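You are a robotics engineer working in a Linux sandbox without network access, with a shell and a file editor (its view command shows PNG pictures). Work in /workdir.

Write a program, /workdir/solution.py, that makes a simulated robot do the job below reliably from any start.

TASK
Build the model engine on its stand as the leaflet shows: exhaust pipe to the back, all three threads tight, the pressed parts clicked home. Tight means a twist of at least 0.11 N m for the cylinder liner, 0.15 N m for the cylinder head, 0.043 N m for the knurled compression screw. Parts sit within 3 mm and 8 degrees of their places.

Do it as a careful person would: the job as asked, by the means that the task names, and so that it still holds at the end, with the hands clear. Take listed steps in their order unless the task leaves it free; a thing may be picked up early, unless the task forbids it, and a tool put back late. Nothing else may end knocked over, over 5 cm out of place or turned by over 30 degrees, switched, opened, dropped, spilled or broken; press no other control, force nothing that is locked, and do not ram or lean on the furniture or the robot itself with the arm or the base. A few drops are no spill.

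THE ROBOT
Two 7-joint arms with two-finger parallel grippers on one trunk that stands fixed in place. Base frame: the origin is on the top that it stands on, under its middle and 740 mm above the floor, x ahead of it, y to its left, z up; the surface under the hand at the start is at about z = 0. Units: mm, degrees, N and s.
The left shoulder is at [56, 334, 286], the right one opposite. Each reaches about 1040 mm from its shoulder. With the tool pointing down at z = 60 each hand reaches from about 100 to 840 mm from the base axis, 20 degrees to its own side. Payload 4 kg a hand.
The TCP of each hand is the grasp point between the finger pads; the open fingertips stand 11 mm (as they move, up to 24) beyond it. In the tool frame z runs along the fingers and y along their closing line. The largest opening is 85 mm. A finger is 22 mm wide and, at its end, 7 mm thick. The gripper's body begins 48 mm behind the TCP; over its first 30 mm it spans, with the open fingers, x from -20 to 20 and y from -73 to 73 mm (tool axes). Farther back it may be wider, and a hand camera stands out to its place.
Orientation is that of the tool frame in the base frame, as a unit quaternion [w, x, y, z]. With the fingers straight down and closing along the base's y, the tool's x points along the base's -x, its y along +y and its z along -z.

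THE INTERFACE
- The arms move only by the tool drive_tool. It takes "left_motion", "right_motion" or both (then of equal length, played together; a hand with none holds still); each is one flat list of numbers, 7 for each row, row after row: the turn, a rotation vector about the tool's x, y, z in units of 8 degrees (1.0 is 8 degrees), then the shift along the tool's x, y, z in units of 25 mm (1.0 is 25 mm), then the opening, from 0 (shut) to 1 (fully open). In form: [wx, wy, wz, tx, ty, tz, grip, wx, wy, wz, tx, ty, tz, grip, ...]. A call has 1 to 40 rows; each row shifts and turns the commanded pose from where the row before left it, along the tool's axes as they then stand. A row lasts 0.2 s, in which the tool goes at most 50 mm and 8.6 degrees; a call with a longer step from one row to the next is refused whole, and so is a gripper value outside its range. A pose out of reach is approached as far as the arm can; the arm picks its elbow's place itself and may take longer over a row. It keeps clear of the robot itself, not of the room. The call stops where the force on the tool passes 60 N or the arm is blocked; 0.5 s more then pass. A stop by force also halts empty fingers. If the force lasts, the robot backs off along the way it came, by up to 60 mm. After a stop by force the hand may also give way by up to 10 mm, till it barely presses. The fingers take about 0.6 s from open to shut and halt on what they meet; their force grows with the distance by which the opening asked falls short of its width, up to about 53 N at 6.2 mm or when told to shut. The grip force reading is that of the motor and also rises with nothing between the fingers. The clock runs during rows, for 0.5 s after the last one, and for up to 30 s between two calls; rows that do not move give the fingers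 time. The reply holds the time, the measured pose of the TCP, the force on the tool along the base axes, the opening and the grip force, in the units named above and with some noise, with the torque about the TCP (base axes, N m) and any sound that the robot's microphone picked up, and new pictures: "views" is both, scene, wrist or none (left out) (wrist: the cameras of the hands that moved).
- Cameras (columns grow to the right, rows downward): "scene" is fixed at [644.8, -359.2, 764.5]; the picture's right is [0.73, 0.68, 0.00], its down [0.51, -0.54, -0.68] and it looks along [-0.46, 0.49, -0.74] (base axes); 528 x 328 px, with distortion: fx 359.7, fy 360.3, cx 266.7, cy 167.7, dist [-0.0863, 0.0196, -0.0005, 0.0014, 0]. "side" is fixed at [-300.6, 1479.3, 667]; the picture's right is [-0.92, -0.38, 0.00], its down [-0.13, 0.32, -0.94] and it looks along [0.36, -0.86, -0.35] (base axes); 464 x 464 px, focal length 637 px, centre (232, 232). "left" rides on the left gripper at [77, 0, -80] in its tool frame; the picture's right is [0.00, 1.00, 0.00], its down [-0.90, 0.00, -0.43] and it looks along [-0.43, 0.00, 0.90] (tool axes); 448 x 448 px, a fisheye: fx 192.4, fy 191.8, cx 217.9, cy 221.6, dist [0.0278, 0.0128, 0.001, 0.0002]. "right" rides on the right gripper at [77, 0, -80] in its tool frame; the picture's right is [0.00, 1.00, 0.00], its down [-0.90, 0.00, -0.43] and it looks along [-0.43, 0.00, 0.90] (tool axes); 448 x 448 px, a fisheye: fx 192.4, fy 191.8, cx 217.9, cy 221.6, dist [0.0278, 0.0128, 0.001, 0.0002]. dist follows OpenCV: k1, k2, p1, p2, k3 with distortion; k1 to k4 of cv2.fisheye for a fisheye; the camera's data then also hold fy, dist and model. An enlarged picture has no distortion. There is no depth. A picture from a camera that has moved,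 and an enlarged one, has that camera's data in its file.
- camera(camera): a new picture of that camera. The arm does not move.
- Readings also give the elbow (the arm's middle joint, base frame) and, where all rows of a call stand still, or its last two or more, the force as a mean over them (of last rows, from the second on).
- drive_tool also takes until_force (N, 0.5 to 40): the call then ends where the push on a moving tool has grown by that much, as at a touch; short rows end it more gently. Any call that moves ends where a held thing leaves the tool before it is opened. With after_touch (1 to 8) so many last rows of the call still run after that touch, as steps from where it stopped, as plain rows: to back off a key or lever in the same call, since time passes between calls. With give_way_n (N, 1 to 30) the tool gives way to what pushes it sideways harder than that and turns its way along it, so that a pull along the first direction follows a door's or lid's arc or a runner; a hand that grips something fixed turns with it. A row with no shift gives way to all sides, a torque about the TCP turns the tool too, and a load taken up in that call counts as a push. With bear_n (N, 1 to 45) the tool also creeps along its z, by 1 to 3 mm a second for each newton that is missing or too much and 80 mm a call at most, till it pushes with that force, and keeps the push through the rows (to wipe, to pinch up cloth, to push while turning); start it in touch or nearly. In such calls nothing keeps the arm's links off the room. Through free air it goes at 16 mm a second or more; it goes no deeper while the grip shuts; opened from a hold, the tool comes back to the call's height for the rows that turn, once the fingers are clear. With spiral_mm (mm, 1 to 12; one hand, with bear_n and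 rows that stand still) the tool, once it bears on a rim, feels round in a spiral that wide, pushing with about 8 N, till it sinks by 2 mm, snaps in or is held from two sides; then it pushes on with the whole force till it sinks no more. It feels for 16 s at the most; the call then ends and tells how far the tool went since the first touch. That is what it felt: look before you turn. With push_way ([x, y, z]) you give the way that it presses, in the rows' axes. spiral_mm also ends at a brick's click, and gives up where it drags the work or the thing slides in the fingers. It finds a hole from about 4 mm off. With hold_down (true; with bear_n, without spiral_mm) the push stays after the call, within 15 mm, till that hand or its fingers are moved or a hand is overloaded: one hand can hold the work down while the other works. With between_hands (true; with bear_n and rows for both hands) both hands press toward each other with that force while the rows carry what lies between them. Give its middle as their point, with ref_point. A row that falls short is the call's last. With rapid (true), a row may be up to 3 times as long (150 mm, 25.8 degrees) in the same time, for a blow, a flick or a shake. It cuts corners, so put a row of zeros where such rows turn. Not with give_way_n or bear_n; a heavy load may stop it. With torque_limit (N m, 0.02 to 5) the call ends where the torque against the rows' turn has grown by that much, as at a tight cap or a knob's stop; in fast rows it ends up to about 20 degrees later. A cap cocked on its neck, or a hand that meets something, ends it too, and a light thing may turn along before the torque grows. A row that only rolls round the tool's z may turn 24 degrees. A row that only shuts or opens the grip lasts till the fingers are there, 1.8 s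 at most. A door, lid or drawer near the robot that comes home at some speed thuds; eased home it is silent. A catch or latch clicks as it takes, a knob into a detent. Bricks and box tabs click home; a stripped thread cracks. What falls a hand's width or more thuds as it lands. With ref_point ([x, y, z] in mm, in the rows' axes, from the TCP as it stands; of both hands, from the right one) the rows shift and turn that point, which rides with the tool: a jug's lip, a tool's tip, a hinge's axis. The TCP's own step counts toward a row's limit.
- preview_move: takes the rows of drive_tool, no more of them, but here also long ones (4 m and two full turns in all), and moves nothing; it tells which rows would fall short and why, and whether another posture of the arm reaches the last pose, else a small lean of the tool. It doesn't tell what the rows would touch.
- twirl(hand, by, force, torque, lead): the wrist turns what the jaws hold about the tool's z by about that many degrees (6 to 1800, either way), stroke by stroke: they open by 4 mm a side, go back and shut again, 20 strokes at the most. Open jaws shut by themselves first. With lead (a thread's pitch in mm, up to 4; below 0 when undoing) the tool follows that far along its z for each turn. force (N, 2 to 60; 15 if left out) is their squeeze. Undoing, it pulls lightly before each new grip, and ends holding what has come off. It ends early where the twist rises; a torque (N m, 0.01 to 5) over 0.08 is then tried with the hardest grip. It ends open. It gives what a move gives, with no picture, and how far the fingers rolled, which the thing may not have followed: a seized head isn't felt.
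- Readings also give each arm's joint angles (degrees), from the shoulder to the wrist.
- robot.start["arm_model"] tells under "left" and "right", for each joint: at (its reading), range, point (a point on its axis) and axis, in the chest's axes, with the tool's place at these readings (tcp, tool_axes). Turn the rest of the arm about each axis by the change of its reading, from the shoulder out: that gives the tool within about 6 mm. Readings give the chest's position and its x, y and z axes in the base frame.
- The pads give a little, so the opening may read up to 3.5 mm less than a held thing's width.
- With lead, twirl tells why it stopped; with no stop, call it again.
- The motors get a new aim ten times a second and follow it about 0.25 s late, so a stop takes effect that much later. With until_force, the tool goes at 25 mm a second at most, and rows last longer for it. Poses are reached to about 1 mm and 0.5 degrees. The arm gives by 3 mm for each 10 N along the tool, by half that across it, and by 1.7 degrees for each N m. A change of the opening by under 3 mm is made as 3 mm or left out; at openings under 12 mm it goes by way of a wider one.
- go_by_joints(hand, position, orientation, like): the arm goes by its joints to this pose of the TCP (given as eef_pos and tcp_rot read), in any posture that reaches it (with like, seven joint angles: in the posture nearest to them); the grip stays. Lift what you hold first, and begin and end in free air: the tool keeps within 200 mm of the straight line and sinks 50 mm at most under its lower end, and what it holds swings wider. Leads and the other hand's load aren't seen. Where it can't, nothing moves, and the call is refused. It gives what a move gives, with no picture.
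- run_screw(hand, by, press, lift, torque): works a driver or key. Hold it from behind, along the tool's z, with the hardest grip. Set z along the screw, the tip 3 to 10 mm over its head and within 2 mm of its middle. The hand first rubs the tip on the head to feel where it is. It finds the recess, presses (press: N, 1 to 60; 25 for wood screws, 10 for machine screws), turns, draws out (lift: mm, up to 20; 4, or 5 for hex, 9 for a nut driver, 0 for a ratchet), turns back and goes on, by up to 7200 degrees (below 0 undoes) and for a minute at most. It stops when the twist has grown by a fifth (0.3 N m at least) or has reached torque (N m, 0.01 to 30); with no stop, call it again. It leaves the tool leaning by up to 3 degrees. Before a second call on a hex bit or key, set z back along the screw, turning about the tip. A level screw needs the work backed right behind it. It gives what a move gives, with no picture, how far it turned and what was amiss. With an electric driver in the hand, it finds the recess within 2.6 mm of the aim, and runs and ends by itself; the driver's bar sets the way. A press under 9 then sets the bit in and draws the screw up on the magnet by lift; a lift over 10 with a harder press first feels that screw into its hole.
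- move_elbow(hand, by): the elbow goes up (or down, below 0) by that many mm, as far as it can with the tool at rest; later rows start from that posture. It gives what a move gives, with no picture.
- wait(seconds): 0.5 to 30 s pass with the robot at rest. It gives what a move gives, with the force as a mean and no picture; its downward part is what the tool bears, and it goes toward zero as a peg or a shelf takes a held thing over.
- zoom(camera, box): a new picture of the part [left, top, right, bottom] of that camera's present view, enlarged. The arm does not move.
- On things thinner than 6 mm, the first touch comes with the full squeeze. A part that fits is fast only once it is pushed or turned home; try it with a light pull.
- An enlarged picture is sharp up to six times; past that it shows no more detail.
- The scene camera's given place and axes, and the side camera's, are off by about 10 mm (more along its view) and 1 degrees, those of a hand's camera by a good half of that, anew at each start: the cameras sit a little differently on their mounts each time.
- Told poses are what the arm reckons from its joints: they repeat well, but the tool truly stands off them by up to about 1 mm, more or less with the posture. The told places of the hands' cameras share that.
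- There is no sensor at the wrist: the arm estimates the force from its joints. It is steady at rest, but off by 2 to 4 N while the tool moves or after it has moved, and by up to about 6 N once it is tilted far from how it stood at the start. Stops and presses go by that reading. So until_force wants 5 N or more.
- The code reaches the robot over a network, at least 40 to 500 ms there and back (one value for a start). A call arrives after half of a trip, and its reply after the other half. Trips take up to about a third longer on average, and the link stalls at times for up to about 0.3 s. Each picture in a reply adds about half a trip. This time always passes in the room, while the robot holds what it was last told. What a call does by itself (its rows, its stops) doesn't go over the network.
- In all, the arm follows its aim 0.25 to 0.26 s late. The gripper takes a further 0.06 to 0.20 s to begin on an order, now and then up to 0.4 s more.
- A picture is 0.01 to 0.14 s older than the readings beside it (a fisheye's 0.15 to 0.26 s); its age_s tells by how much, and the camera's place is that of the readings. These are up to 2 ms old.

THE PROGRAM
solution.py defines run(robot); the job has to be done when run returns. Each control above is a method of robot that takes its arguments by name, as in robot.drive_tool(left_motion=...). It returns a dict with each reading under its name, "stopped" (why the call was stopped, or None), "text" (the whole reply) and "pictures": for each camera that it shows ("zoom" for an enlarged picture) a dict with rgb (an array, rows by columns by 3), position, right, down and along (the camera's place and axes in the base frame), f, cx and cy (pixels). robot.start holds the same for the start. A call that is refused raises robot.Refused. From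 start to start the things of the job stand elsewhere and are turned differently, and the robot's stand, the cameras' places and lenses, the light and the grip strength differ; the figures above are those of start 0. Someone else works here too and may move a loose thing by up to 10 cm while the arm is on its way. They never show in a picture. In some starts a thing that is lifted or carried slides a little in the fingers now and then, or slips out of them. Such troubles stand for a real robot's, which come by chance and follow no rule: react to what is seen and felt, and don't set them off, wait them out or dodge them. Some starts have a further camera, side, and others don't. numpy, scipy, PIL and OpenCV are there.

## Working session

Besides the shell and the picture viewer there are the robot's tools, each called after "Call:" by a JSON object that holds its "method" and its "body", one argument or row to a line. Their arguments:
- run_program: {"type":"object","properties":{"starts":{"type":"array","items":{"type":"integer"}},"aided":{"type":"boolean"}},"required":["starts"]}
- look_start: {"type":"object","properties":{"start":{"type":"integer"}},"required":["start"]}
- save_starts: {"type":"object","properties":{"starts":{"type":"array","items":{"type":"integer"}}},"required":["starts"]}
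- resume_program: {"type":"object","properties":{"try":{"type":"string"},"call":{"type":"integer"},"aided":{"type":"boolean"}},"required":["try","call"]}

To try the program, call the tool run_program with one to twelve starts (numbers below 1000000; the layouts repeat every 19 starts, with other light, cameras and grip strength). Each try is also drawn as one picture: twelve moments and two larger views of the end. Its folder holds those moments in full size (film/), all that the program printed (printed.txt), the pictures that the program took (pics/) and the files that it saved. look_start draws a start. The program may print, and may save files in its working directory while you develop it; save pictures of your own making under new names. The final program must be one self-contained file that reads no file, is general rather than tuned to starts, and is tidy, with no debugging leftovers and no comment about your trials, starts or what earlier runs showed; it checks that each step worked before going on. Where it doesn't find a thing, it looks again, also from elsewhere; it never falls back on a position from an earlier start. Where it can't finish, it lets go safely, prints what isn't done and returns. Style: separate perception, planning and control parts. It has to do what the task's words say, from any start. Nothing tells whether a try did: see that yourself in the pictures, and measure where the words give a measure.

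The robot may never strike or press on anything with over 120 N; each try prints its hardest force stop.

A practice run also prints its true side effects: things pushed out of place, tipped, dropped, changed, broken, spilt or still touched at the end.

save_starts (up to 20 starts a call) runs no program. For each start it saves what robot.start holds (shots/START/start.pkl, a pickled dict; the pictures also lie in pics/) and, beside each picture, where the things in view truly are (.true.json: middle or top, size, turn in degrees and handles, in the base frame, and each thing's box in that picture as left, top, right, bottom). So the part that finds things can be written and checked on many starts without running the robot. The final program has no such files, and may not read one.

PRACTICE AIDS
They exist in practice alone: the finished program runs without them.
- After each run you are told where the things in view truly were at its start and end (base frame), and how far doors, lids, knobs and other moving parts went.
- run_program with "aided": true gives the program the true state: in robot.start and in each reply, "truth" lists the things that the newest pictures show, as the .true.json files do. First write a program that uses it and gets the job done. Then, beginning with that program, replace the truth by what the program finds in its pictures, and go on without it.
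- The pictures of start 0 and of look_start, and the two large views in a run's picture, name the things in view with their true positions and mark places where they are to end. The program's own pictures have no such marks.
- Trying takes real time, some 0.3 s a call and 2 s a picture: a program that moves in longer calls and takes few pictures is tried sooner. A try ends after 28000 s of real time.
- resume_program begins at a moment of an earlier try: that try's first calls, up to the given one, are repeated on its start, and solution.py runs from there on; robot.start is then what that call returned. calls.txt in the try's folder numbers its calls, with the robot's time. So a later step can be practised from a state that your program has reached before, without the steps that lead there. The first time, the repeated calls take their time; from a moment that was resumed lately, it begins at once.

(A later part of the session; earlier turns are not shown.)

Call:
{"method": "run_program", "body": {
  "starts": [204,207,208,209,210,211,212,213,214,215,216,217],
  "aided": true
}}

```text
start 204: the program ran to its end; ended at 1975 s after 784 calls; force stops 0; side effects: none; picture: runs/037_start204/film.png
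truly, at the start (base frame, mm): exhaust ring middle [265.0, 287.0, 21.0], turned -55.0 degrees; finned jacket middle [425.0, 96.0, 26.0], turned -80.0 degrees; fuel tank middle [374.0, 32.0, 45.0], turned 78.0 degrees; cylinder liner middle [149.0, 190.0, 16.0], turned 171.0 degrees; contra piston middle [370.0, 280.0, 23.0], turned -90.0 degrees; cylinder head middle [168.0, -281.0, 12.0], turned 6.0 degrees; knurled compression screw middle [375.0, -270.0, 29.0], turned -90.0 degrees; intake venturi middle [344.0, -85.0, 23.0], turned 163.0 degrees; air filter middle [479.0, 20.0, 12.0], turned 137.0 degrees; tank cap middle [295.0, -194.0, 22.0], turned 78.0 degrees; model engine leaflet middle [587.0, 7.0, 133.0], turned -92.0 degrees; engine crankcase middle [275.0, 10.0, 59.0], turned -90.0 degrees; engine board middle [315.0, 10.0, 15.0], turned -90.0 degrees
truly, at the end (base frame, mm): exhaust ring middle [287.0, 16.0, 93.0], turned -88.0 degrees; finned jacket middle [275.0, 14.0, 110.0], turned -139.0 degrees; fuel tank middle [276.0, -60.0, 57.0], turned 63.0 degrees; cylinder liner middle [275.0, 15.0, 103.0], turned 122.0 degrees; contra piston middle [275.0, 15.0, 129.0], turned -164.0 degrees; cylinder head middle [275.0, 15.0, 133.0], turned 64.0 degrees; knurled compression screw middle [275.0, 15.0, 150.0], turned 0.0 degrees; intake venturi middle [275.0, 63.0, 80.0], turned -174.0 degrees; air filter middle [275.0, 63.0, 99.0], turned -39.0 degrees; tank cap middle [276.0, -60.0, 85.0], turned 4.0 degrees
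The engine is built.

start 207: the program ran to its end; ended at 1794 s after 699 calls; force stops 0; side effects: none; picture: runs/037_start207/film.png
truly, at the start (base frame, mm): exhaust ring middle [265.0, 187.0, 21.0], turned -55.0 degrees; finned jacket middle [421.0, 84.0, 26.0], turned -15.0 degrees; fuel tank middle [339.0, -313.0, 45.0], turned -35.0 degrees; cylinder liner middle [287.0, 79.0, 31.0], turned -72.0 degrees; contra piston middle [370.0, 180.0, 23.0], turned -90.0 degrees; cylinder head middle [232.0, -333.0, 27.0], turned -151.0 degrees; knurled compression screw middle [375.0, -370.0, 29.0], turned -90.0 degrees; intake venturi middle [367.0, 65.0, 23.0], turned 137.0 degrees; air filter middle [386.0, -226.0, 27.0], turned -161.0 degrees; tank cap middle [177.0, -299.0, 7.0], turned 90.0 degrees; model engine leaflet middle [609.0, -52.0, 133.0], turned -90.0 degrees; club t-shirt middle [444.0, -565.0, 35.0], its own corners (two of the hem, then the upper outer ends) [[363.0, -561.0, 2.0], [439.0, -542.0, 1.0], [460.0, -663.0, 1.0], [383.0, -492.0, 3.0]], the middle of its top edge [535.0, -618.0, 2.0], 17% lying open; engine crankcase middle [275.0, -90.0, 59.0], turned -90.0 degrees; engine board middle [315.0, -90.0, 15.0], turned -90.0 degrees
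truly, at the end (base frame, mm): exhaust ring middle [288.0, -85.0, 93.0], turned -88.0 degrees; finned jacket middle [276.0, -85.0, 110.0], turned -45.0 degrees; fuel tank middle [275.0, -160.0, 57.0], turned 38.0 degrees; cylinder liner middle [275.0, -85.0, 103.0], turned -69.0 degrees; contra piston middle [275.0, -85.0, 129.0], turned -123.0 degrees; cylinder head middle [275.0, -85.0, 133.0], turned 177.0 degrees; knurled compression screw middle [275.0, -85.0, 150.0], turned -15.0 degrees; intake venturi middle [276.0, -37.0, 80.0], turned -120.0 degrees; air filter middle [276.0, -37.0, 98.0], turned -117.0 degrees; tank cap middle [275.0, -160.0, 85.0], turned 151.0 degrees
Looking again: the fingers did not close on the exhaust ring.
The engine is built.

start 208: the program ran to its end; ended at 2041 s after 774 calls; force stops 0; side effects: none; picture: runs/037_start208/film.png
truly, at the start (base frame, mm): exhaust ring middle [265.0, 237.0, 21.0], turned -55.0 degrees; finned jacket middle [421.0, 89.0, 26.0], turned 147.0 degrees; fuel tank middle [416.0, -236.0, 45.0], turned 32.0 degrees; cylinder liner middle [134.0, -15.0, 16.0], turned 130.0 degrees; contra piston middle [370.0, 230.0, 23.0], turned -90.0 degrees; cylinder head middle [346.0, -390.0, 19.0], turned -108.0 degrees; knurled compression screw middle [375.0, -320.0, 29.0], turned -90.0 degrees; intake venturi middle [427.0, -153.0, 23.0], turned -121.0 degrees; air filter middle [462.0, -98.0, 12.0], turned 85.0 degrees; tank cap middle [257.0, -176.0, 22.0], turned 121.0 degrees; model engine leaflet middle [610.0, -2.0, 133.0], turned -91.0 degrees; engine board middle [315.0, -40.0, 15.0], turned -90.0 degrees; engine crankcase middle [275.0, -40.0, 59.0], turned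 -90.0 degrees; club t-shirt middle [444.0, -515.0, 35.0], its own corners (two of the hem, then the upper outer ends) [[363.0, -511.0, 2.0], [439.0, -492.0, 1.0], [460.0, -613.0, 1.0], [383.0, -442.0, 3.0]], the middle of its top edge [535.0, -568.0, 2.0], 17% lying open
truly, at the end (base frame, mm): exhaust ring middle [288.0, -35.0, 93.0], turned -90.0 degrees; finned jacket middle [276.0, -35.0, 110.0], turned 119.0 degrees; fuel tank middle [276.0, -110.0, 57.0], turned -43.0 degrees; cylinder liner middle [276.0, -35.0, 103.0], turned 41.0 degrees; contra piston middle [276.0, -35.0, 129.0], turned -44.0 degrees; cylinder head middle [276.0, -35.0, 133.0], turned -7.0 degrees; knurled compression screw middle [276.0, -35.0, 150.0], turned -59.0 degrees; intake venturi middle [276.0, 13.0, 80.0], turned 42.0 degrees; air filter middle [276.0, 13.0, 99.0], turned 139.0 degrees; tank cap middle [276.0, -110.0, 85.0], turned 139.0 degrees
Looking again: the fingers did not close on the venturi.
The engine is built.

start 209: the program ran to its end; ended at 2198 s after 749 calls; force stops 0; side effects: none; picture: runs/037_start209/film.png
truly, at the start (base frame, mm): exhaust ring middle [215.0, 337.0, 21.0], turned -55.0 degrees; finned jacket middle [341.0, 118.0, 26.0], turned 62.0 degrees; fuel tank middle [335.0, -57.0, 45.0], turned 92.0 degrees; cylinder liner middle [125.0, 27.0, 23.0], turned 166.0 degrees; contra piston middle [320.0, 330.0, 23.0], turned -90.0 degrees; cylinder head middle [123.0, -198.0, 12.0], turned -132.0 degrees; knurled compression screw middle [325.0, -220.0, 29.0], turned -90.0 degrees; intake venturi middle [362.0, 48.0, 23.0], turned -70.0 degrees; air filter middle [416.0, -82.0, 14.0], turned -53.0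 degrees; tank cap middle [271.0, -238.0, 22.0], turned 167.0 degrees; model engine leaflet middle [540.0, 59.0, 133.0], turned -97.0 degrees; engine board middle [265.0, 60.0, 15.0], turned -90.0 degrees; engine crankcase middle [225.0, 60.0, 59.0], turned -90.0 degrees; club t-shirt middle [394.0, -415.0, 35.0], its own corners (two of the hem, then the upper outer ends) [[313.0, -411.0, 2.0], [389.0, -392.0, 1.0], [410.0, -513.0, 1.0], [333.0, -342.0, 3.0]], the middle of its top edge [485.0, -468.0, 2.0], 17% lying open
truly, at the end (base frame, mm): exhaust ring middle [237.0, 64.0, 93.0], turned -91.0 degrees; finned jacket middle [225.0, 65.0, 110.0], turned 47.0 degrees; fuel tank middle [225.0, -11.0, 57.0], turned 108.0 degrees; cylinder liner middle [225.0, 65.0, 103.0], turned -164.0 degrees; contra piston middle [225.0, 65.0, 129.0], turned -151.0 degrees; cylinder head middle [225.0, 65.0, 133.0], turned -80.0 degrees; knurled compression screw middle [225.0, 65.0, 150.0], turned -65.0 degrees; intake venturi middle [225.0, 113.0, 80.0], turned -46.0 degrees; air filter middle [225.0, 113.0, 99.0], turned -59.0 degrees; tank cap middle [225.0, -11.0, 85.0], turned -163.0 degrees
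The engine is built.

start 210: the program ran to its end; ended at 2434 s after 843 calls; force stops 0; side effects: none; picture: runs/037_start210/film.png
truly, at the start (base frame, mm): exhaust ring middle [265.0, 287.0, 21.0], turned -55.0 degrees; finned jacket middle [377.0, 190.0, 26.0], turned 165.0 degrees; fuel tank middle [396.0, -207.0, 45.0], turned -54.0 degrees; cylinder liner middle [87.0, 218.0, 16.0], turned 122.0 degrees; contra piston middle [370.0, 280.0, 23.0], turned -90.0 degrees; cylinder head middle [183.0, -313.0, 20.0], turned 27.0 degrees; knurled compression screw middle [375.0, -270.0, 29.0], turned -90.0 degrees; intake venturi middle [460.0, 192.0, 8.0], turned -3.0 degrees; air filter middle [355.0, -54.0, 27.0], turned 148.0 degrees; tank cap middle [282.0, -225.0, 22.0], turned -43.0 degrees; model engine leaflet middle [589.0, -50.0, 133.0], turned -93.0 degrees; engine crankcase middle [275.0, 10.0, 59.0], turned -90.0 degrees; engine board middle [315.0, 10.0, 15.0], turned -90.0 degrees; club t-shirt middle [444.0, -465.0, 35.0], its own corners (two of the hem, then the upper outer ends) [[363.0, -461.0, 2.0], [439.0, -442.0, 1.0], [460.0, -563.0, 1.0], [383.0, -392.0, 3.0]], the middle of its top edge [535.0, -518.0, 2.0], 17% lying open
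truly, at the end (base frame, mm): exhaust ring middle [287.0, 15.0, 93.0], turned -92.0 degrees; finned jacket middle [274.0, 15.0, 110.0], turned 133.0 degrees; fuel tank middle [275.0, -60.0, 57.0], turned 69.0 degrees; cylinder liner middle [275.0, 15.0, 103.0], turned 124.0 degrees; contra piston middle [275.0, 15.0, 129.0], turned -139.0 degrees; cylinder head middle [275.0, 15.0, 133.0], turned 176.0 degrees; knurled compression screw middle [275.0, 15.0, 150.0], turned 27.0 degrees; intake venturi middle [275.0, 63.0, 80.0], turned -162.0 degrees; air filter middle [275.0, 63.0, 99.0], turned 123.0 degrees; tank cap middle [275.0, -60.0, 85.0], turned -58.0 degrees
Looking again: the fingers did not close on the cylinder head.
Looking again: the air filter slipped out of the fingers.
The engine is built.

start 211: the program ran to its end; ended at 2082 s after 754 calls; force stops 0; side effects: none; picture: runs/037_start211/film.png
truly, at the start (base frame, mm): exhaust ring middle [215.0, 287.0, 21.0], turned -55.0 degrees; finned jacket middle [274.0, 164.0, 26.0], turned 142.0 degrees; fuel tank middle [268.0, -157.0, 45.0], turned 66.0 degrees; cylinder liner middle [88.0, 184.0, 16.0], turned -147.0 degrees; contra piston middle [320.0, 280.0, 23.0], turned -90.0 degrees; cylinder head middle [132.0, -275.0, 21.0], turned -103.0 degrees; knurled compression screw middle [325.0, -270.0, 29.0], turned -90.0 degrees; intake venturi middle [372.0, -6.0, 23.0], turned -169.0 degrees; air filter middle [352.0, 147.0, 27.0], turned 124.0 degrees; tank cap middle [256.0, -333.0, 12.0], turned -47.0 degrees; model engine leaflet middle [511.0, -52.0, 133.0], turned -89.0 degrees; engine crankcase middle [225.0, 10.0, 59.0], turned -90.0 degrees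; engine board middle [265.0, 10.0, 15.0], turned -90.0 degrees; spares box leaflet middle [864.0, 570.0, 273.0], turned -90.0 degrees
truly, at the end (base frame, mm): exhaust ring middle [238.0, 16.0, 93.0], turned -91.0 degrees; finned jacket middle [225.0, 16.0, 110.0], turned 142.0 degrees; fuel tank middle [225.0, -59.0, 57.0], turned 111.0 degrees; contra piston middle [225.0, 16.0, 129.0], turned -90.0 degrees; cylinder head middle [225.0, 16.0, 133.0], turned 33.0 degrees; knurled compression screw middle [225.0, 16.0, 150.0], turned -2.0 degrees; intake venturi middle [225.0, 64.0, 80.0], turned 152.0 degrees; air filter middle [225.0, 64.0, 99.0], turned 77.0 degrees; tank cap middle [225.0, -59.0, 85.0], turned -66.0 degrees
Looking again: the exhaust ring slipped out of the fingers.
Looking again: the fingers did not close on the cylinder head.
The engine is built.

start 212: the program ran to its end; ended at 1619 s after 652 calls; force stops 0; side effects: none; picture: runs/037_start212/film.png
truly, at the start (base frame, mm): exhaust ring middle [265.0, 287.0, 21.0], turned -55.0 degrees; finned jacket middle [337.0, 206.0, 26.0], turned -77.0 degrees; fuel tank middle [383.0, -63.0, 45.0], turned 1.0 degrees; cylinder liner middle [152.0, 173.0, 16.0], turned 154.0 degrees; contra piston middle [370.0, 280.0, 23.0], turned -90.0 degrees; cylinder head middle [247.0, -175.0, 27.0], turned -64.0 degrees; knurled compression screw middle [375.0, -270.0, 29.0], turned -90.0 degrees; intake venturi middle [423.0, 223.0, 23.0], turned 154.0 degrees; air filter middle [404.0, 136.0, 27.0], turned 10.0 degrees; tank cap middle [285.0, -308.0, 22.0], turned 99.0 degrees; model engine leaflet middle [608.0, 69.0, 133.0], turned -91.0 degrees; engine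 board middle [315.0, 10.0, 15.0], turned -90.0 degrees; engine crankcase middle [275.0, 10.0, 59.0], turned -90.0 degrees; club t-shirt middle [444.0, -465.0, 35.0], its own corners (two of the hem, then the upper outer ends) [[363.0, -461.0, 2.0], [439.0, -442.0, 1.0], [460.0, -563.0, 1.0], [383.0, -392.0, 3.0]], the middle of its top edge [535.0, -518.0, 2.0], 17% lying open
truly, at the end (base frame, mm): exhaust ring middle [287.0, 15.0, 93.0], turned -90.0 degrees; finned jacket middle [275.0, 15.0, 110.0], turned -15.0 degrees; fuel tank middle [275.0, -60.0, 57.0], turned 46.0 degrees; cylinder liner middle [275.0, 15.0, 103.0], turned 21.0 degrees; contra piston middle [275.0, 15.0, 129.0], turned 136.0 degrees; cylinder head middle [275.0, 15.0, 133.0], turned -81.0 degrees; knurled compression screw middle [275.0, 15.0, 150.0], turned -1.0 degrees; intake venturi middle [275.0, 63.0, 80.0], turned 179.0 degrees; air filter middle [275.0, 63.0, 99.0], turned 174.0 degrees; tank cap middle [275.0, -60.0, 85.0], turned 114.0 degrees
The engine is built.

start 213: the program ran to its end; ended at 1937 s after 693 calls; force stops 0; side effects: none; picture: runs/037_start213/film.png
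truly, at the start (base frame, mm): exhaust ring middle [265.0, 237.0, 21.0], turned -55.0 degrees; finned jacket middle [431.0, 181.0, 26.0], turned 95.0 degrees; fuel tank middle [391.0, -248.0, 45.0], turned -86.0 degrees; cylinder liner middle [129.0, 8.0, 16.0], turned -149.0 degrees; contra piston middle [370.0, 230.0, 23.0], turned -90.0 degrees; cylinder head middle [328.0, -359.0, 27.0], turned 171.0 degrees; knurled compression screw middle [375.0, -320.0, 29.0], turned -90.0 degrees; intake venturi middle [429.0, -175.0, 23.0], turned 141.0 degrees; air filter middle [396.0, -89.0, 27.0], turned -17.0 degrees; tank cap middle [236.0, -287.0, 22.0], turned 78.0 degrees; model engine leaflet middle [597.0, -51.0, 133.0], turned -86.0 degrees; engine crankcase middle [275.0, -40.0, 59.0], turned -90.0 degrees; engine board middle [315.0, -40.0, 15.0], turned -90.0 degrees; club t-shirt middle [444.0, -515.0, 35.0], its own corners (two of the hem, then the upper outer ends) [[363.0, -511.0, 2.0], [439.0, -492.0, 1.0], [460.0, -613.0, 1.0], [383.0, -442.0, 3.0]], the middle of its top edge [535.0, -568.0, 2.0], 17% lying open
truly, at the end (base frame, mm): exhaust ring middle [287.0, -35.0, 93.0], turned -90.0 degrees; finned jacket middle [275.0, -36.0, 110.0], turned 65.0 degrees; fuel tank middle [275.0, -111.0, 57.0], turned -23.0 degrees; cylinder liner middle [275.0, -35.0, 103.0], turned 69.0 degrees; contra piston middle [275.0, -35.0, 129.0], turned -75.0 degrees; cylinder head middle [275.0, -35.0, 133.0], turned -155.0 degrees; knurled compression screw middle [275.0, -35.0, 150.0], turned -67.0 degrees; intake venturi middle [275.0, 13.0, 80.0], turned -72.0 degrees; air filter middle [275.0, 13.0, 99.0], turned 74.0 degrees; tank cap middle [275.0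, -111.0, 85.0], turned 20.0 degrees
Looking again: the cylinder liner slipped out of the fingers.
The engine is built.

start 214: the program ran to its end; ended at 1906 s after 747 calls; force stops 0; side effects: none; picture: runs/037_start214/film.png
truly, at the start (base frame, mm): exhaust ring middle [215.0, 287.0, 21.0], turned -55.0 degrees; finned jacket middle [357.0, -60.0, 26.0], turned -33.0 degrees; fuel tank middle [363.0, -150.0, 45.0], turned -177.0 degrees; cylinder liner middle [173.0, 209.0, 31.0], turned 52.0 degrees; contra piston middle [320.0, 280.0, 23.0], turned -90.0 degrees; cylinder head middle [231.0, -148.0, 27.0], turned -134.0 degrees; knurled compression screw middle [325.0, -270.0, 29.0], turned -90.0 degrees; intake venturi middle [384.0, -9.0, 23.0], turned -94.0 degrees; air filter middle [376.0, 233.0, 27.0], turned -79.0 degrees; tank cap middle [205.0, -297.0, 22.0], turned -109.0 degrees; model engine leaflet middle [548.0, 33.0, 133.0], turned -91.0 degrees; engine board middle [265.0, 10.0, 15.0], turned -90.0 degrees; engine crankcase middle [225.0, 10.0, 59.0], turned -90.0 degrees; club t-shirt middle [394.0, -465.0, 35.0], its own corners (two of the hem, then the upper outer ends) [[313.0, -461.0, 2.0], [389.0, -442.0, 1.0], [410.0, -563.0, 1.0], [333.0, -392.0, 3.0]], the middle of its top edge [485.0, -518.0, 2.0], 17% lying open
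truly, at the end (base frame, mm): exhaust ring middle [238.0, 15.0, 93.0], turned -90.0 degrees; finned jacket middle [226.0, 16.0, 110.0], turned 3.0 degrees; fuel tank middle [226.0, -60.0, 57.0], turned -148.0 degrees; cylinder liner middle [225.0, 15.0, 103.0], turned 105.0 degrees; contra piston middle [225.0, 16.0, 129.0], turned -104.0 degrees; cylinder head middle [225.0, 16.0, 133.0], turned 120.0 degrees; knurled compression screw middle [225.0, 16.0, 150.0], turned 0.0 degrees; intake venturi middle [226.0, 63.0, 80.0], turned 16.0 degrees; air filter middle [226.0, 63.0, 99.0], turned 175.0 degrees; tank cap middle [226.0, -60.0, 85.0], turned -124.0 degrees
Looking again: the fingers did not close on the finned jacket.
The engine is built.

start 215: the program ran to its end; ended at 1719 s after 689 calls; force stops 0; side effects: none; picture: runs/037_start215/film.png
truly, at the start (base frame, mm): exhaust ring middle [265.0, 337.0, 21.0], turned -55.0 degrees; finned jacket middle [397.0, 73.0, 26.0], turned -114.0 degrees; fuel tank middle [378.0, -9.0, 45.0], turned 125.0 degrees; cylinder liner middle [180.0, 42.0, 24.0], turned -169.0 degrees; contra piston middle [370.0, 330.0, 23.0], turned -90.0 degrees; cylinder head middle [170.0, -220.0, 12.0], turned 49.0 degrees; knurled compression screw middle [375.0, -220.0, 29.0], turned -90.0 degrees; intake venturi middle [404.0, 172.0, 23.0], turned 37.0 degrees; air filter middle [412.0, 250.0, 27.0], turned 41.0 degrees; tank cap middle [321.0, -214.0, 22.0], turned 97.0 degrees; model engine leaflet middle [572.0, 30.0, 133.0], turned -94.0 degrees; engine crankcase middle [275.0, 60.0, 59.0], turned -90.0 degrees; engine board middle [315.0, 60.0, 15.0], turned -90.0 degrees
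truly, at the end (base frame, mm): exhaust ring middle [288.0, 64.0, 93.0], turned -91.0 degrees; finned jacket middle [275.0, 65.0, 110.0], turned -173.0 degrees; fuel tank middle [275.0, -10.0, 57.0], turned 81.0 degrees; cylinder liner middle [275.0, 65.0, 103.0], turned -46.0 degrees; contra piston middle [275.0, 65.0, 129.0], turned -134.0 degrees; cylinder head middle [275.0, 65.0, 133.0], turned 27.0 degrees; knurled compression screw middle [275.0, 65.0, 150.0], turned 0.0 degrees; intake venturi middle [275.0, 113.0, 80.0], turned -75.0 degrees; air filter middle [275.0, 113.0, 99.0], turned 11.0 degrees; tank cap middle [275.0, -10.0, 85.0], turned 38.0 degrees
The engine is built.

start 216: the program ran to its end; ended at 1901 s after 732 calls; force stops 0; side effects: none; picture: runs/037_start216/film.png
truly, at the start (base frame, mm): exhaust ring middle [265.0, 187.0, 21.0], turned -55.0 degrees; finned jacket middle [371.0, 116.0, 26.0], turned 100.0 degrees; fuel tank middle [410.0, -219.0, 45.0], turned -47.0 degrees; cylinder liner middle [155.0, -114.0, 16.0], turned 119.0 degrees; contra piston middle [370.0, 180.0, 23.0], turned -90.0 degrees; cylinder head middle [237.0, -282.0, 27.0], turned 111.0 degrees; knurled compression screw middle [375.0, -370.0, 29.0], turned -90.0 degrees; intake venturi middle [344.0, -261.0, 23.0], turned 101.0 degrees; air filter middle [431.0, -302.0, 27.0], turned 163.0 degrees; tank cap middle [254.0, -452.0, 7.0], turned 111.0 degrees; model engine leaflet middle [588.0, -22.0, 133.0], turned -84.0 degrees; club t-shirt middle [444.0, -565.0, 35.0], its own corners (two of the hem, then the upper outer ends) [[363.0, -561.0, 2.0], [439.0, -542.0, 1.0], [460.0, -663.0, 1.0], [383.0, -492.0, 3.0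]], the middle of its top edge [535.0, -618.0, 2.0], 17% lying open; engine crankcase middle [275.0, -90.0, 59.0], turned -90.0 degrees; engine board middle [315.0, -90.0, 15.0], turned -90.0 degrees
truly, at the end (base frame, mm): exhaust ring middle [287.0, -86.0, 93.0], turned -91.0 degrees; finned jacket middle [275.0, -85.0, 110.0], turned -5.0 degrees; fuel tank middle [275.0, -160.0, 57.0], turned -137.0 degrees; cylinder liner middle [275.0, -85.0, 103.0], turned 14.0 degrees; contra piston middle [275.0, -85.0, 129.0], turned 121.0 degrees; cylinder head middle [275.0, -85.0, 133.0], turned 86.0 degrees; knurled compression screw middle [275.0, -85.0, 150.0], turned -89.0 degrees; intake venturi middle [275.0, -37.0, 80.0], turned -158.0 degrees; air filter middle [275.0, -37.0, 98.0], turned 149.0 degrees; tank cap middle [275.0, -160.0, 85.0], turned 92.0 degrees
The engine is built.

start 217: the program ran to its end; ended at 1885 s after 756 calls; force stops 0; side effects: none; picture: runs/037_start217/film.png
truly, at the start (base frame, mm): exhaust ring middle [265.0, 287.0, 21.0], turned -55.0 degrees; finned jacket middle [388.0, -56.0, 26.0], turned 90.0 degrees; fuel tank middle [364.0, -179.0, 45.0], turned -112.0 degrees; cylinder liner middle [275.0, 164.0, 31.0], turned 82.0 degrees; contra piston middle [370.0, 280.0, 23.0], turned -90.0 degrees; cylinder head middle [217.0, -336.0, 20.0], turned -49.0 degrees; knurled compression screw middle [375.0, -270.0, 29.0], turned -90.0 degrees; intake venturi middle [426.0, -192.0, 23.0], turned 174.0 degrees; air filter middle [416.0, 207.0, 27.0], turned -105.0 degrees; tank cap middle [229.0, -251.0, 22.0], turned -109.0 degrees; model engine leaflet middle [577.0, 122.0, 133.0],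 turned -97.0 degrees; engine crankcase middle [275.0, 10.0, 59.0], turned -90.0 degrees; engine board middle [315.0, 10.0, 15.0], turned -90.0 degrees
truly, at the end (base frame, mm): exhaust ring middle [287.0, 15.0, 93.0], turned -90.0 degrees; finned jacket middle [275.0, 15.0, 110.0], turned 147.0 degrees; fuel tank middle [276.0, -60.0, 57.0], turned -156.0 degrees; cylinder liner middle [275.0, 15.0, 103.0], turned 103.0 degrees; contra piston middle [275.0, 15.0, 129.0], turned -133.0 degrees; cylinder head middle [275.0, 15.0, 133.0], turned -2.0 degrees; knurled compression screw middle [275.0, 15.0, 150.0], turned 1.0 degrees; intake venturi middle [275.0, 63.0, 80.0], turned -84.0 degrees; air filter middle [275.0, 63.0, 99.0], turned -179.0 degrees; tank cap middle [276.0, -60.0, 85.0], turned -132.0 degrees
Looking again: the fingers did not close on the cylinder head.
The engine is built.
```

```bash
cd /workdir/dev; cat final.sh; cat top.txt; cat end.txt; grep -A3 "did not close" ../runs/037_*/trace.txt 2>/dev/null | head -60
```

```text
cd /workdir/dev; cat top.txt a_geom.py kin.py space.py view.py shape.py parts.py survey.py scene.py plan.py plan2.py grip.py hand.py lookout.py handler.py job.py end.txt | grep -vE '^\s*(log|checkpoint)\(' > ../solution.py; python3 lint.py
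"""Builds the model engine on its stand, in the order of the leaflet.

Perception  The hands' cameras map the table from above by colour. Each part, and the stand, is then placed
            exactly by fitting its outline to enlarged pictures; a held part is followed in the same way.
Planning    Grips, places to stand a part up at, and ways for the arms that keep clear of what was seen.
Control     Taking, seating, screwing and pressing. Each step is confirmed by feel, by ear and in new pictures;
            a part that has moved or slipped is sought again.
"""



def run(robot):
    job = Job(robot)
    try:
        job.build()
    except Exception as trouble:
        print("Giving up: %s." % trouble)
    job.finish()
    job.report()
../runs/037_start207/trace.txt:[159] LOST Lost('the fingers did not close on the exhaust ring') 
../runs/037_start207/trace.txt-[166] measured exhaust ring right 3 [259.5  171.73  49.7 ] tilt 75.5 fit 0.15 true [270.0, 126.0, 21.0] t0 y-64.0
../runs/037_start207/trace.txt-[178] measured exhaust ring left 3 [258.71 119.72  21.  ] tilt 0.0 fit 0.57 true [270.0, 126.0, 21.0] t0 y-64.0
../runs/037_start207/trace.txt-[181] hover left lean 0.0 [ 0.36  0.28 -0.01] fit 0.60
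--
../runs/037_start208/trace.txt:[472] LOST Lost('the fingers did not close on the venturi') 
../runs/037_start208/trace.txt-[480] measured venturi right 3 [ 420.39 -155.39   17.16] tilt 112.2 fit 0.18 true [386.0, -117.0, 23.0] t90 y-125.0
../runs/037_start208/trace.txt-[490] measured venturi right 3 [ 386.33 -116.54   23.91] tilt 91.2 fit 0.76 true [386.0, -117.0, 23.0] t90 y-125.0
../runs/037_start208/trace.txt-[493] hover right lean 95 [-0.58 -0.   -0.01] fit 0.89
--
../runs/037_start210/trace.txt:[301] LOST Lost('the fingers did not close on the cylinder head') 
../runs/037_start210/trace.txt-[309] measured cylinder head left 3 [ 187.97 -299.52   22.25] tilt 66.0 fit 0.18 true [161.0, -397.0, 12.0] t0 y-150.0
../runs/037_start210/trace.txt-[328] measured cylinder head left 3 [ 160.77 -396.96   11.4 ] tilt 0.0 fit 0.62 true [161.0, -397.0, 12.0] t0 y-150.0
../runs/037_start210/trace.txt-[331] hover left lean -15 [0.74 0.02 0.02] fit 0.77
--
../runs/037_start211/trace.txt:[308] LOST Lost('the fingers did not close on the cylinder head') 
../runs/037_start211/trace.txt-[319] measured cylinder head left 3 [ 139.03 -274.65   38.88] tilt 82.0 fit 0.21 true [82.0, -235.0, 12.0] t0 y40.0
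../runs/037_start211/trace.txt-[337] measured cylinder head left 3 [  83.07 -235.78   11.4 ] tilt 0.0 fit 0.73 true [82.0, -235.0, 12.0] t0 y40.0
../runs/037_start211/trace.txt-[341] hover left lean -20 [0.09 0.24 0.05] fit 0.75
--
../runs/037_start214/trace.txt:[225] LOST Lost('the fingers did not close on the finned jacket') 
../runs/037_start214/trace.txt-[232] measured finned jacket right 3 [352.97 -58.33  31.04] tilt 85.3 fit 0.21 true [312.0, -130.0, 26.0] t0 y-44.0
../runs/037_start214/trace.txt-[247] measured finned jacket right 3 [ 311.12 -128.95   25.9 ] tilt 0.0 fit 0.85 true [312.0, -130.0, 26.0] t0 y-44.0
../runs/037_start214/trace.txt-[250] hover right lean 0.0 [-0.03  0.    0.04] fit 0.92
--
../runs/037_start217/trace.txt:[298] LOST Lost('the fingers did not close on the cylinder head') 
../runs/037_start217/trace.txt-[305] measured cylinder head left 3 [ 218.26 -329.43   27.83] tilt 83.4 fit 0.33 true [153.0, -409.0, 12.0] t0 y-6.0
../runs/037_start217/trace.txt-[323] measured cylinder head left 3 [ 152.5  -410.25   11.4 ] tilt 0.0 fit 0.59 true [153.0, -409.0, 12.0] t0 y-6.0
../runs/037_start217/trace.txt-[326] hover left lean -15 [-0.62 -0.21  0.09] fit 0.69
```

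```bash
cd /workdir/dev; for s in 207 208 210 211 214 217; do echo == $s; grep -B4 "did not close" ../runs/037_start$s/trace.txt | cut -c1-200; done
```

```text
== 207
[145] inspect cylinder liner [0.07 0.04 0.35] tilt 0.4 yaw 14.7 fit 0.55 true [275.0, -85.0, 103.0] t0 y-70.0
CP ring 145
[151] measured exhaust ring right 3 [254.61 180.22  21.  ] tilt 0.0 fit 0.58 true [265.0, 187.0, 21.0] t0 y-55.0
[154] hover right lean 0.0 [-0.22 -0.77  0.03] fit 0.61
[159] LOST Lost('the fingers did not close on the exhaust ring') 
== 208
[454] inspect compression screw [ 0.12 -0.46  0.86] tilt 0.2 yaw 120.8 fit 0.62 true [275.0, -35.0, 150.0] t0 y-59.0
CP venturi 454
[462] measured venturi right 3 [ 427.63 -152.45   23.01] tilt 91.2 fit 0.83 true [427.0, -153.0, 23.0] t90 y-121.0
[465] hover right lean 60 [ 0.04 -0.39 -0.02] fit 0.76
[472] LOST Lost('the fingers did not close on the venturi') 
== 210
[283] inspect contra piston [ 0.11  0.4  -0.65] tilt 0.5 yaw 134.6 fit 0.68 true [275.0, 15.0, 129.0] t0 y-138.0
CP head 283
[292] measured cylinder head left 3 [ 182.63 -312.55   19.64] tilt 28.4 fit 0.67 true [183.0, -313.0, 20.0] t29 y28.0
[295] hover left lean -45 [ 0.41 -0.38 -0.01] fit 0.77
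[301] LOST Lost('the fingers did not close on the cylinder head') 
== 211
[286] inspect contra piston [ 0.2  -0.11  0.86] tilt 0.4 yaw 180.0 fit 0.58 true [225.0, 15.0, 129.0] t0 y-90.0
CP head 286
[298] measured cylinder head left 3 [ 132.37 -275.54   21.22] tilt 30.4 fit 0.52 true [132.0, -275.0, 20.0] t31 y-103.0
[302] hover left lean -45 [ 0.34  0.49 -0.04] fit 0.72
[308] LOST Lost('the fingers did not close on the cylinder head') 
== 214
[209] inspect exhaust ring [0.31 0.18 1.01] tilt 0.2 yaw -2.8 fit 0.68 true [237.0, 15.0, 93.0] t0 y-91.0
CP jacket 209
[215] measured finned jacket right 3 [356.55 -59.36  25.9 ] tilt 0.0 fit 0.85 true [357.0, -60.0, 26.0] t0 y-33.0
[218] hover right lean 0.0 [ 0.31 -0.1   0.11] fit 0.90
[225] LOST Lost('the fingers did not close on the finned jacket') 
== 217
[284] inspect contra piston [-0.41  0.24  0.24] tilt 0.4 yaw 135.5 fit 0.60 true [275.0, 15.0, 129.0] t0 y-135.0
CP head 284
[290] measured cylinder head left 3 [ 217.15 -337.8    22.07] tilt 26.6 fit 0.60 true [217.0, -336.0, 20.0] t27 y-49.0
[293] hover left lean 25 [-0.15  0.25  0.02] fit 0.75
[298] LOST Lost('the fingers did not close on the cylinder head') 
```

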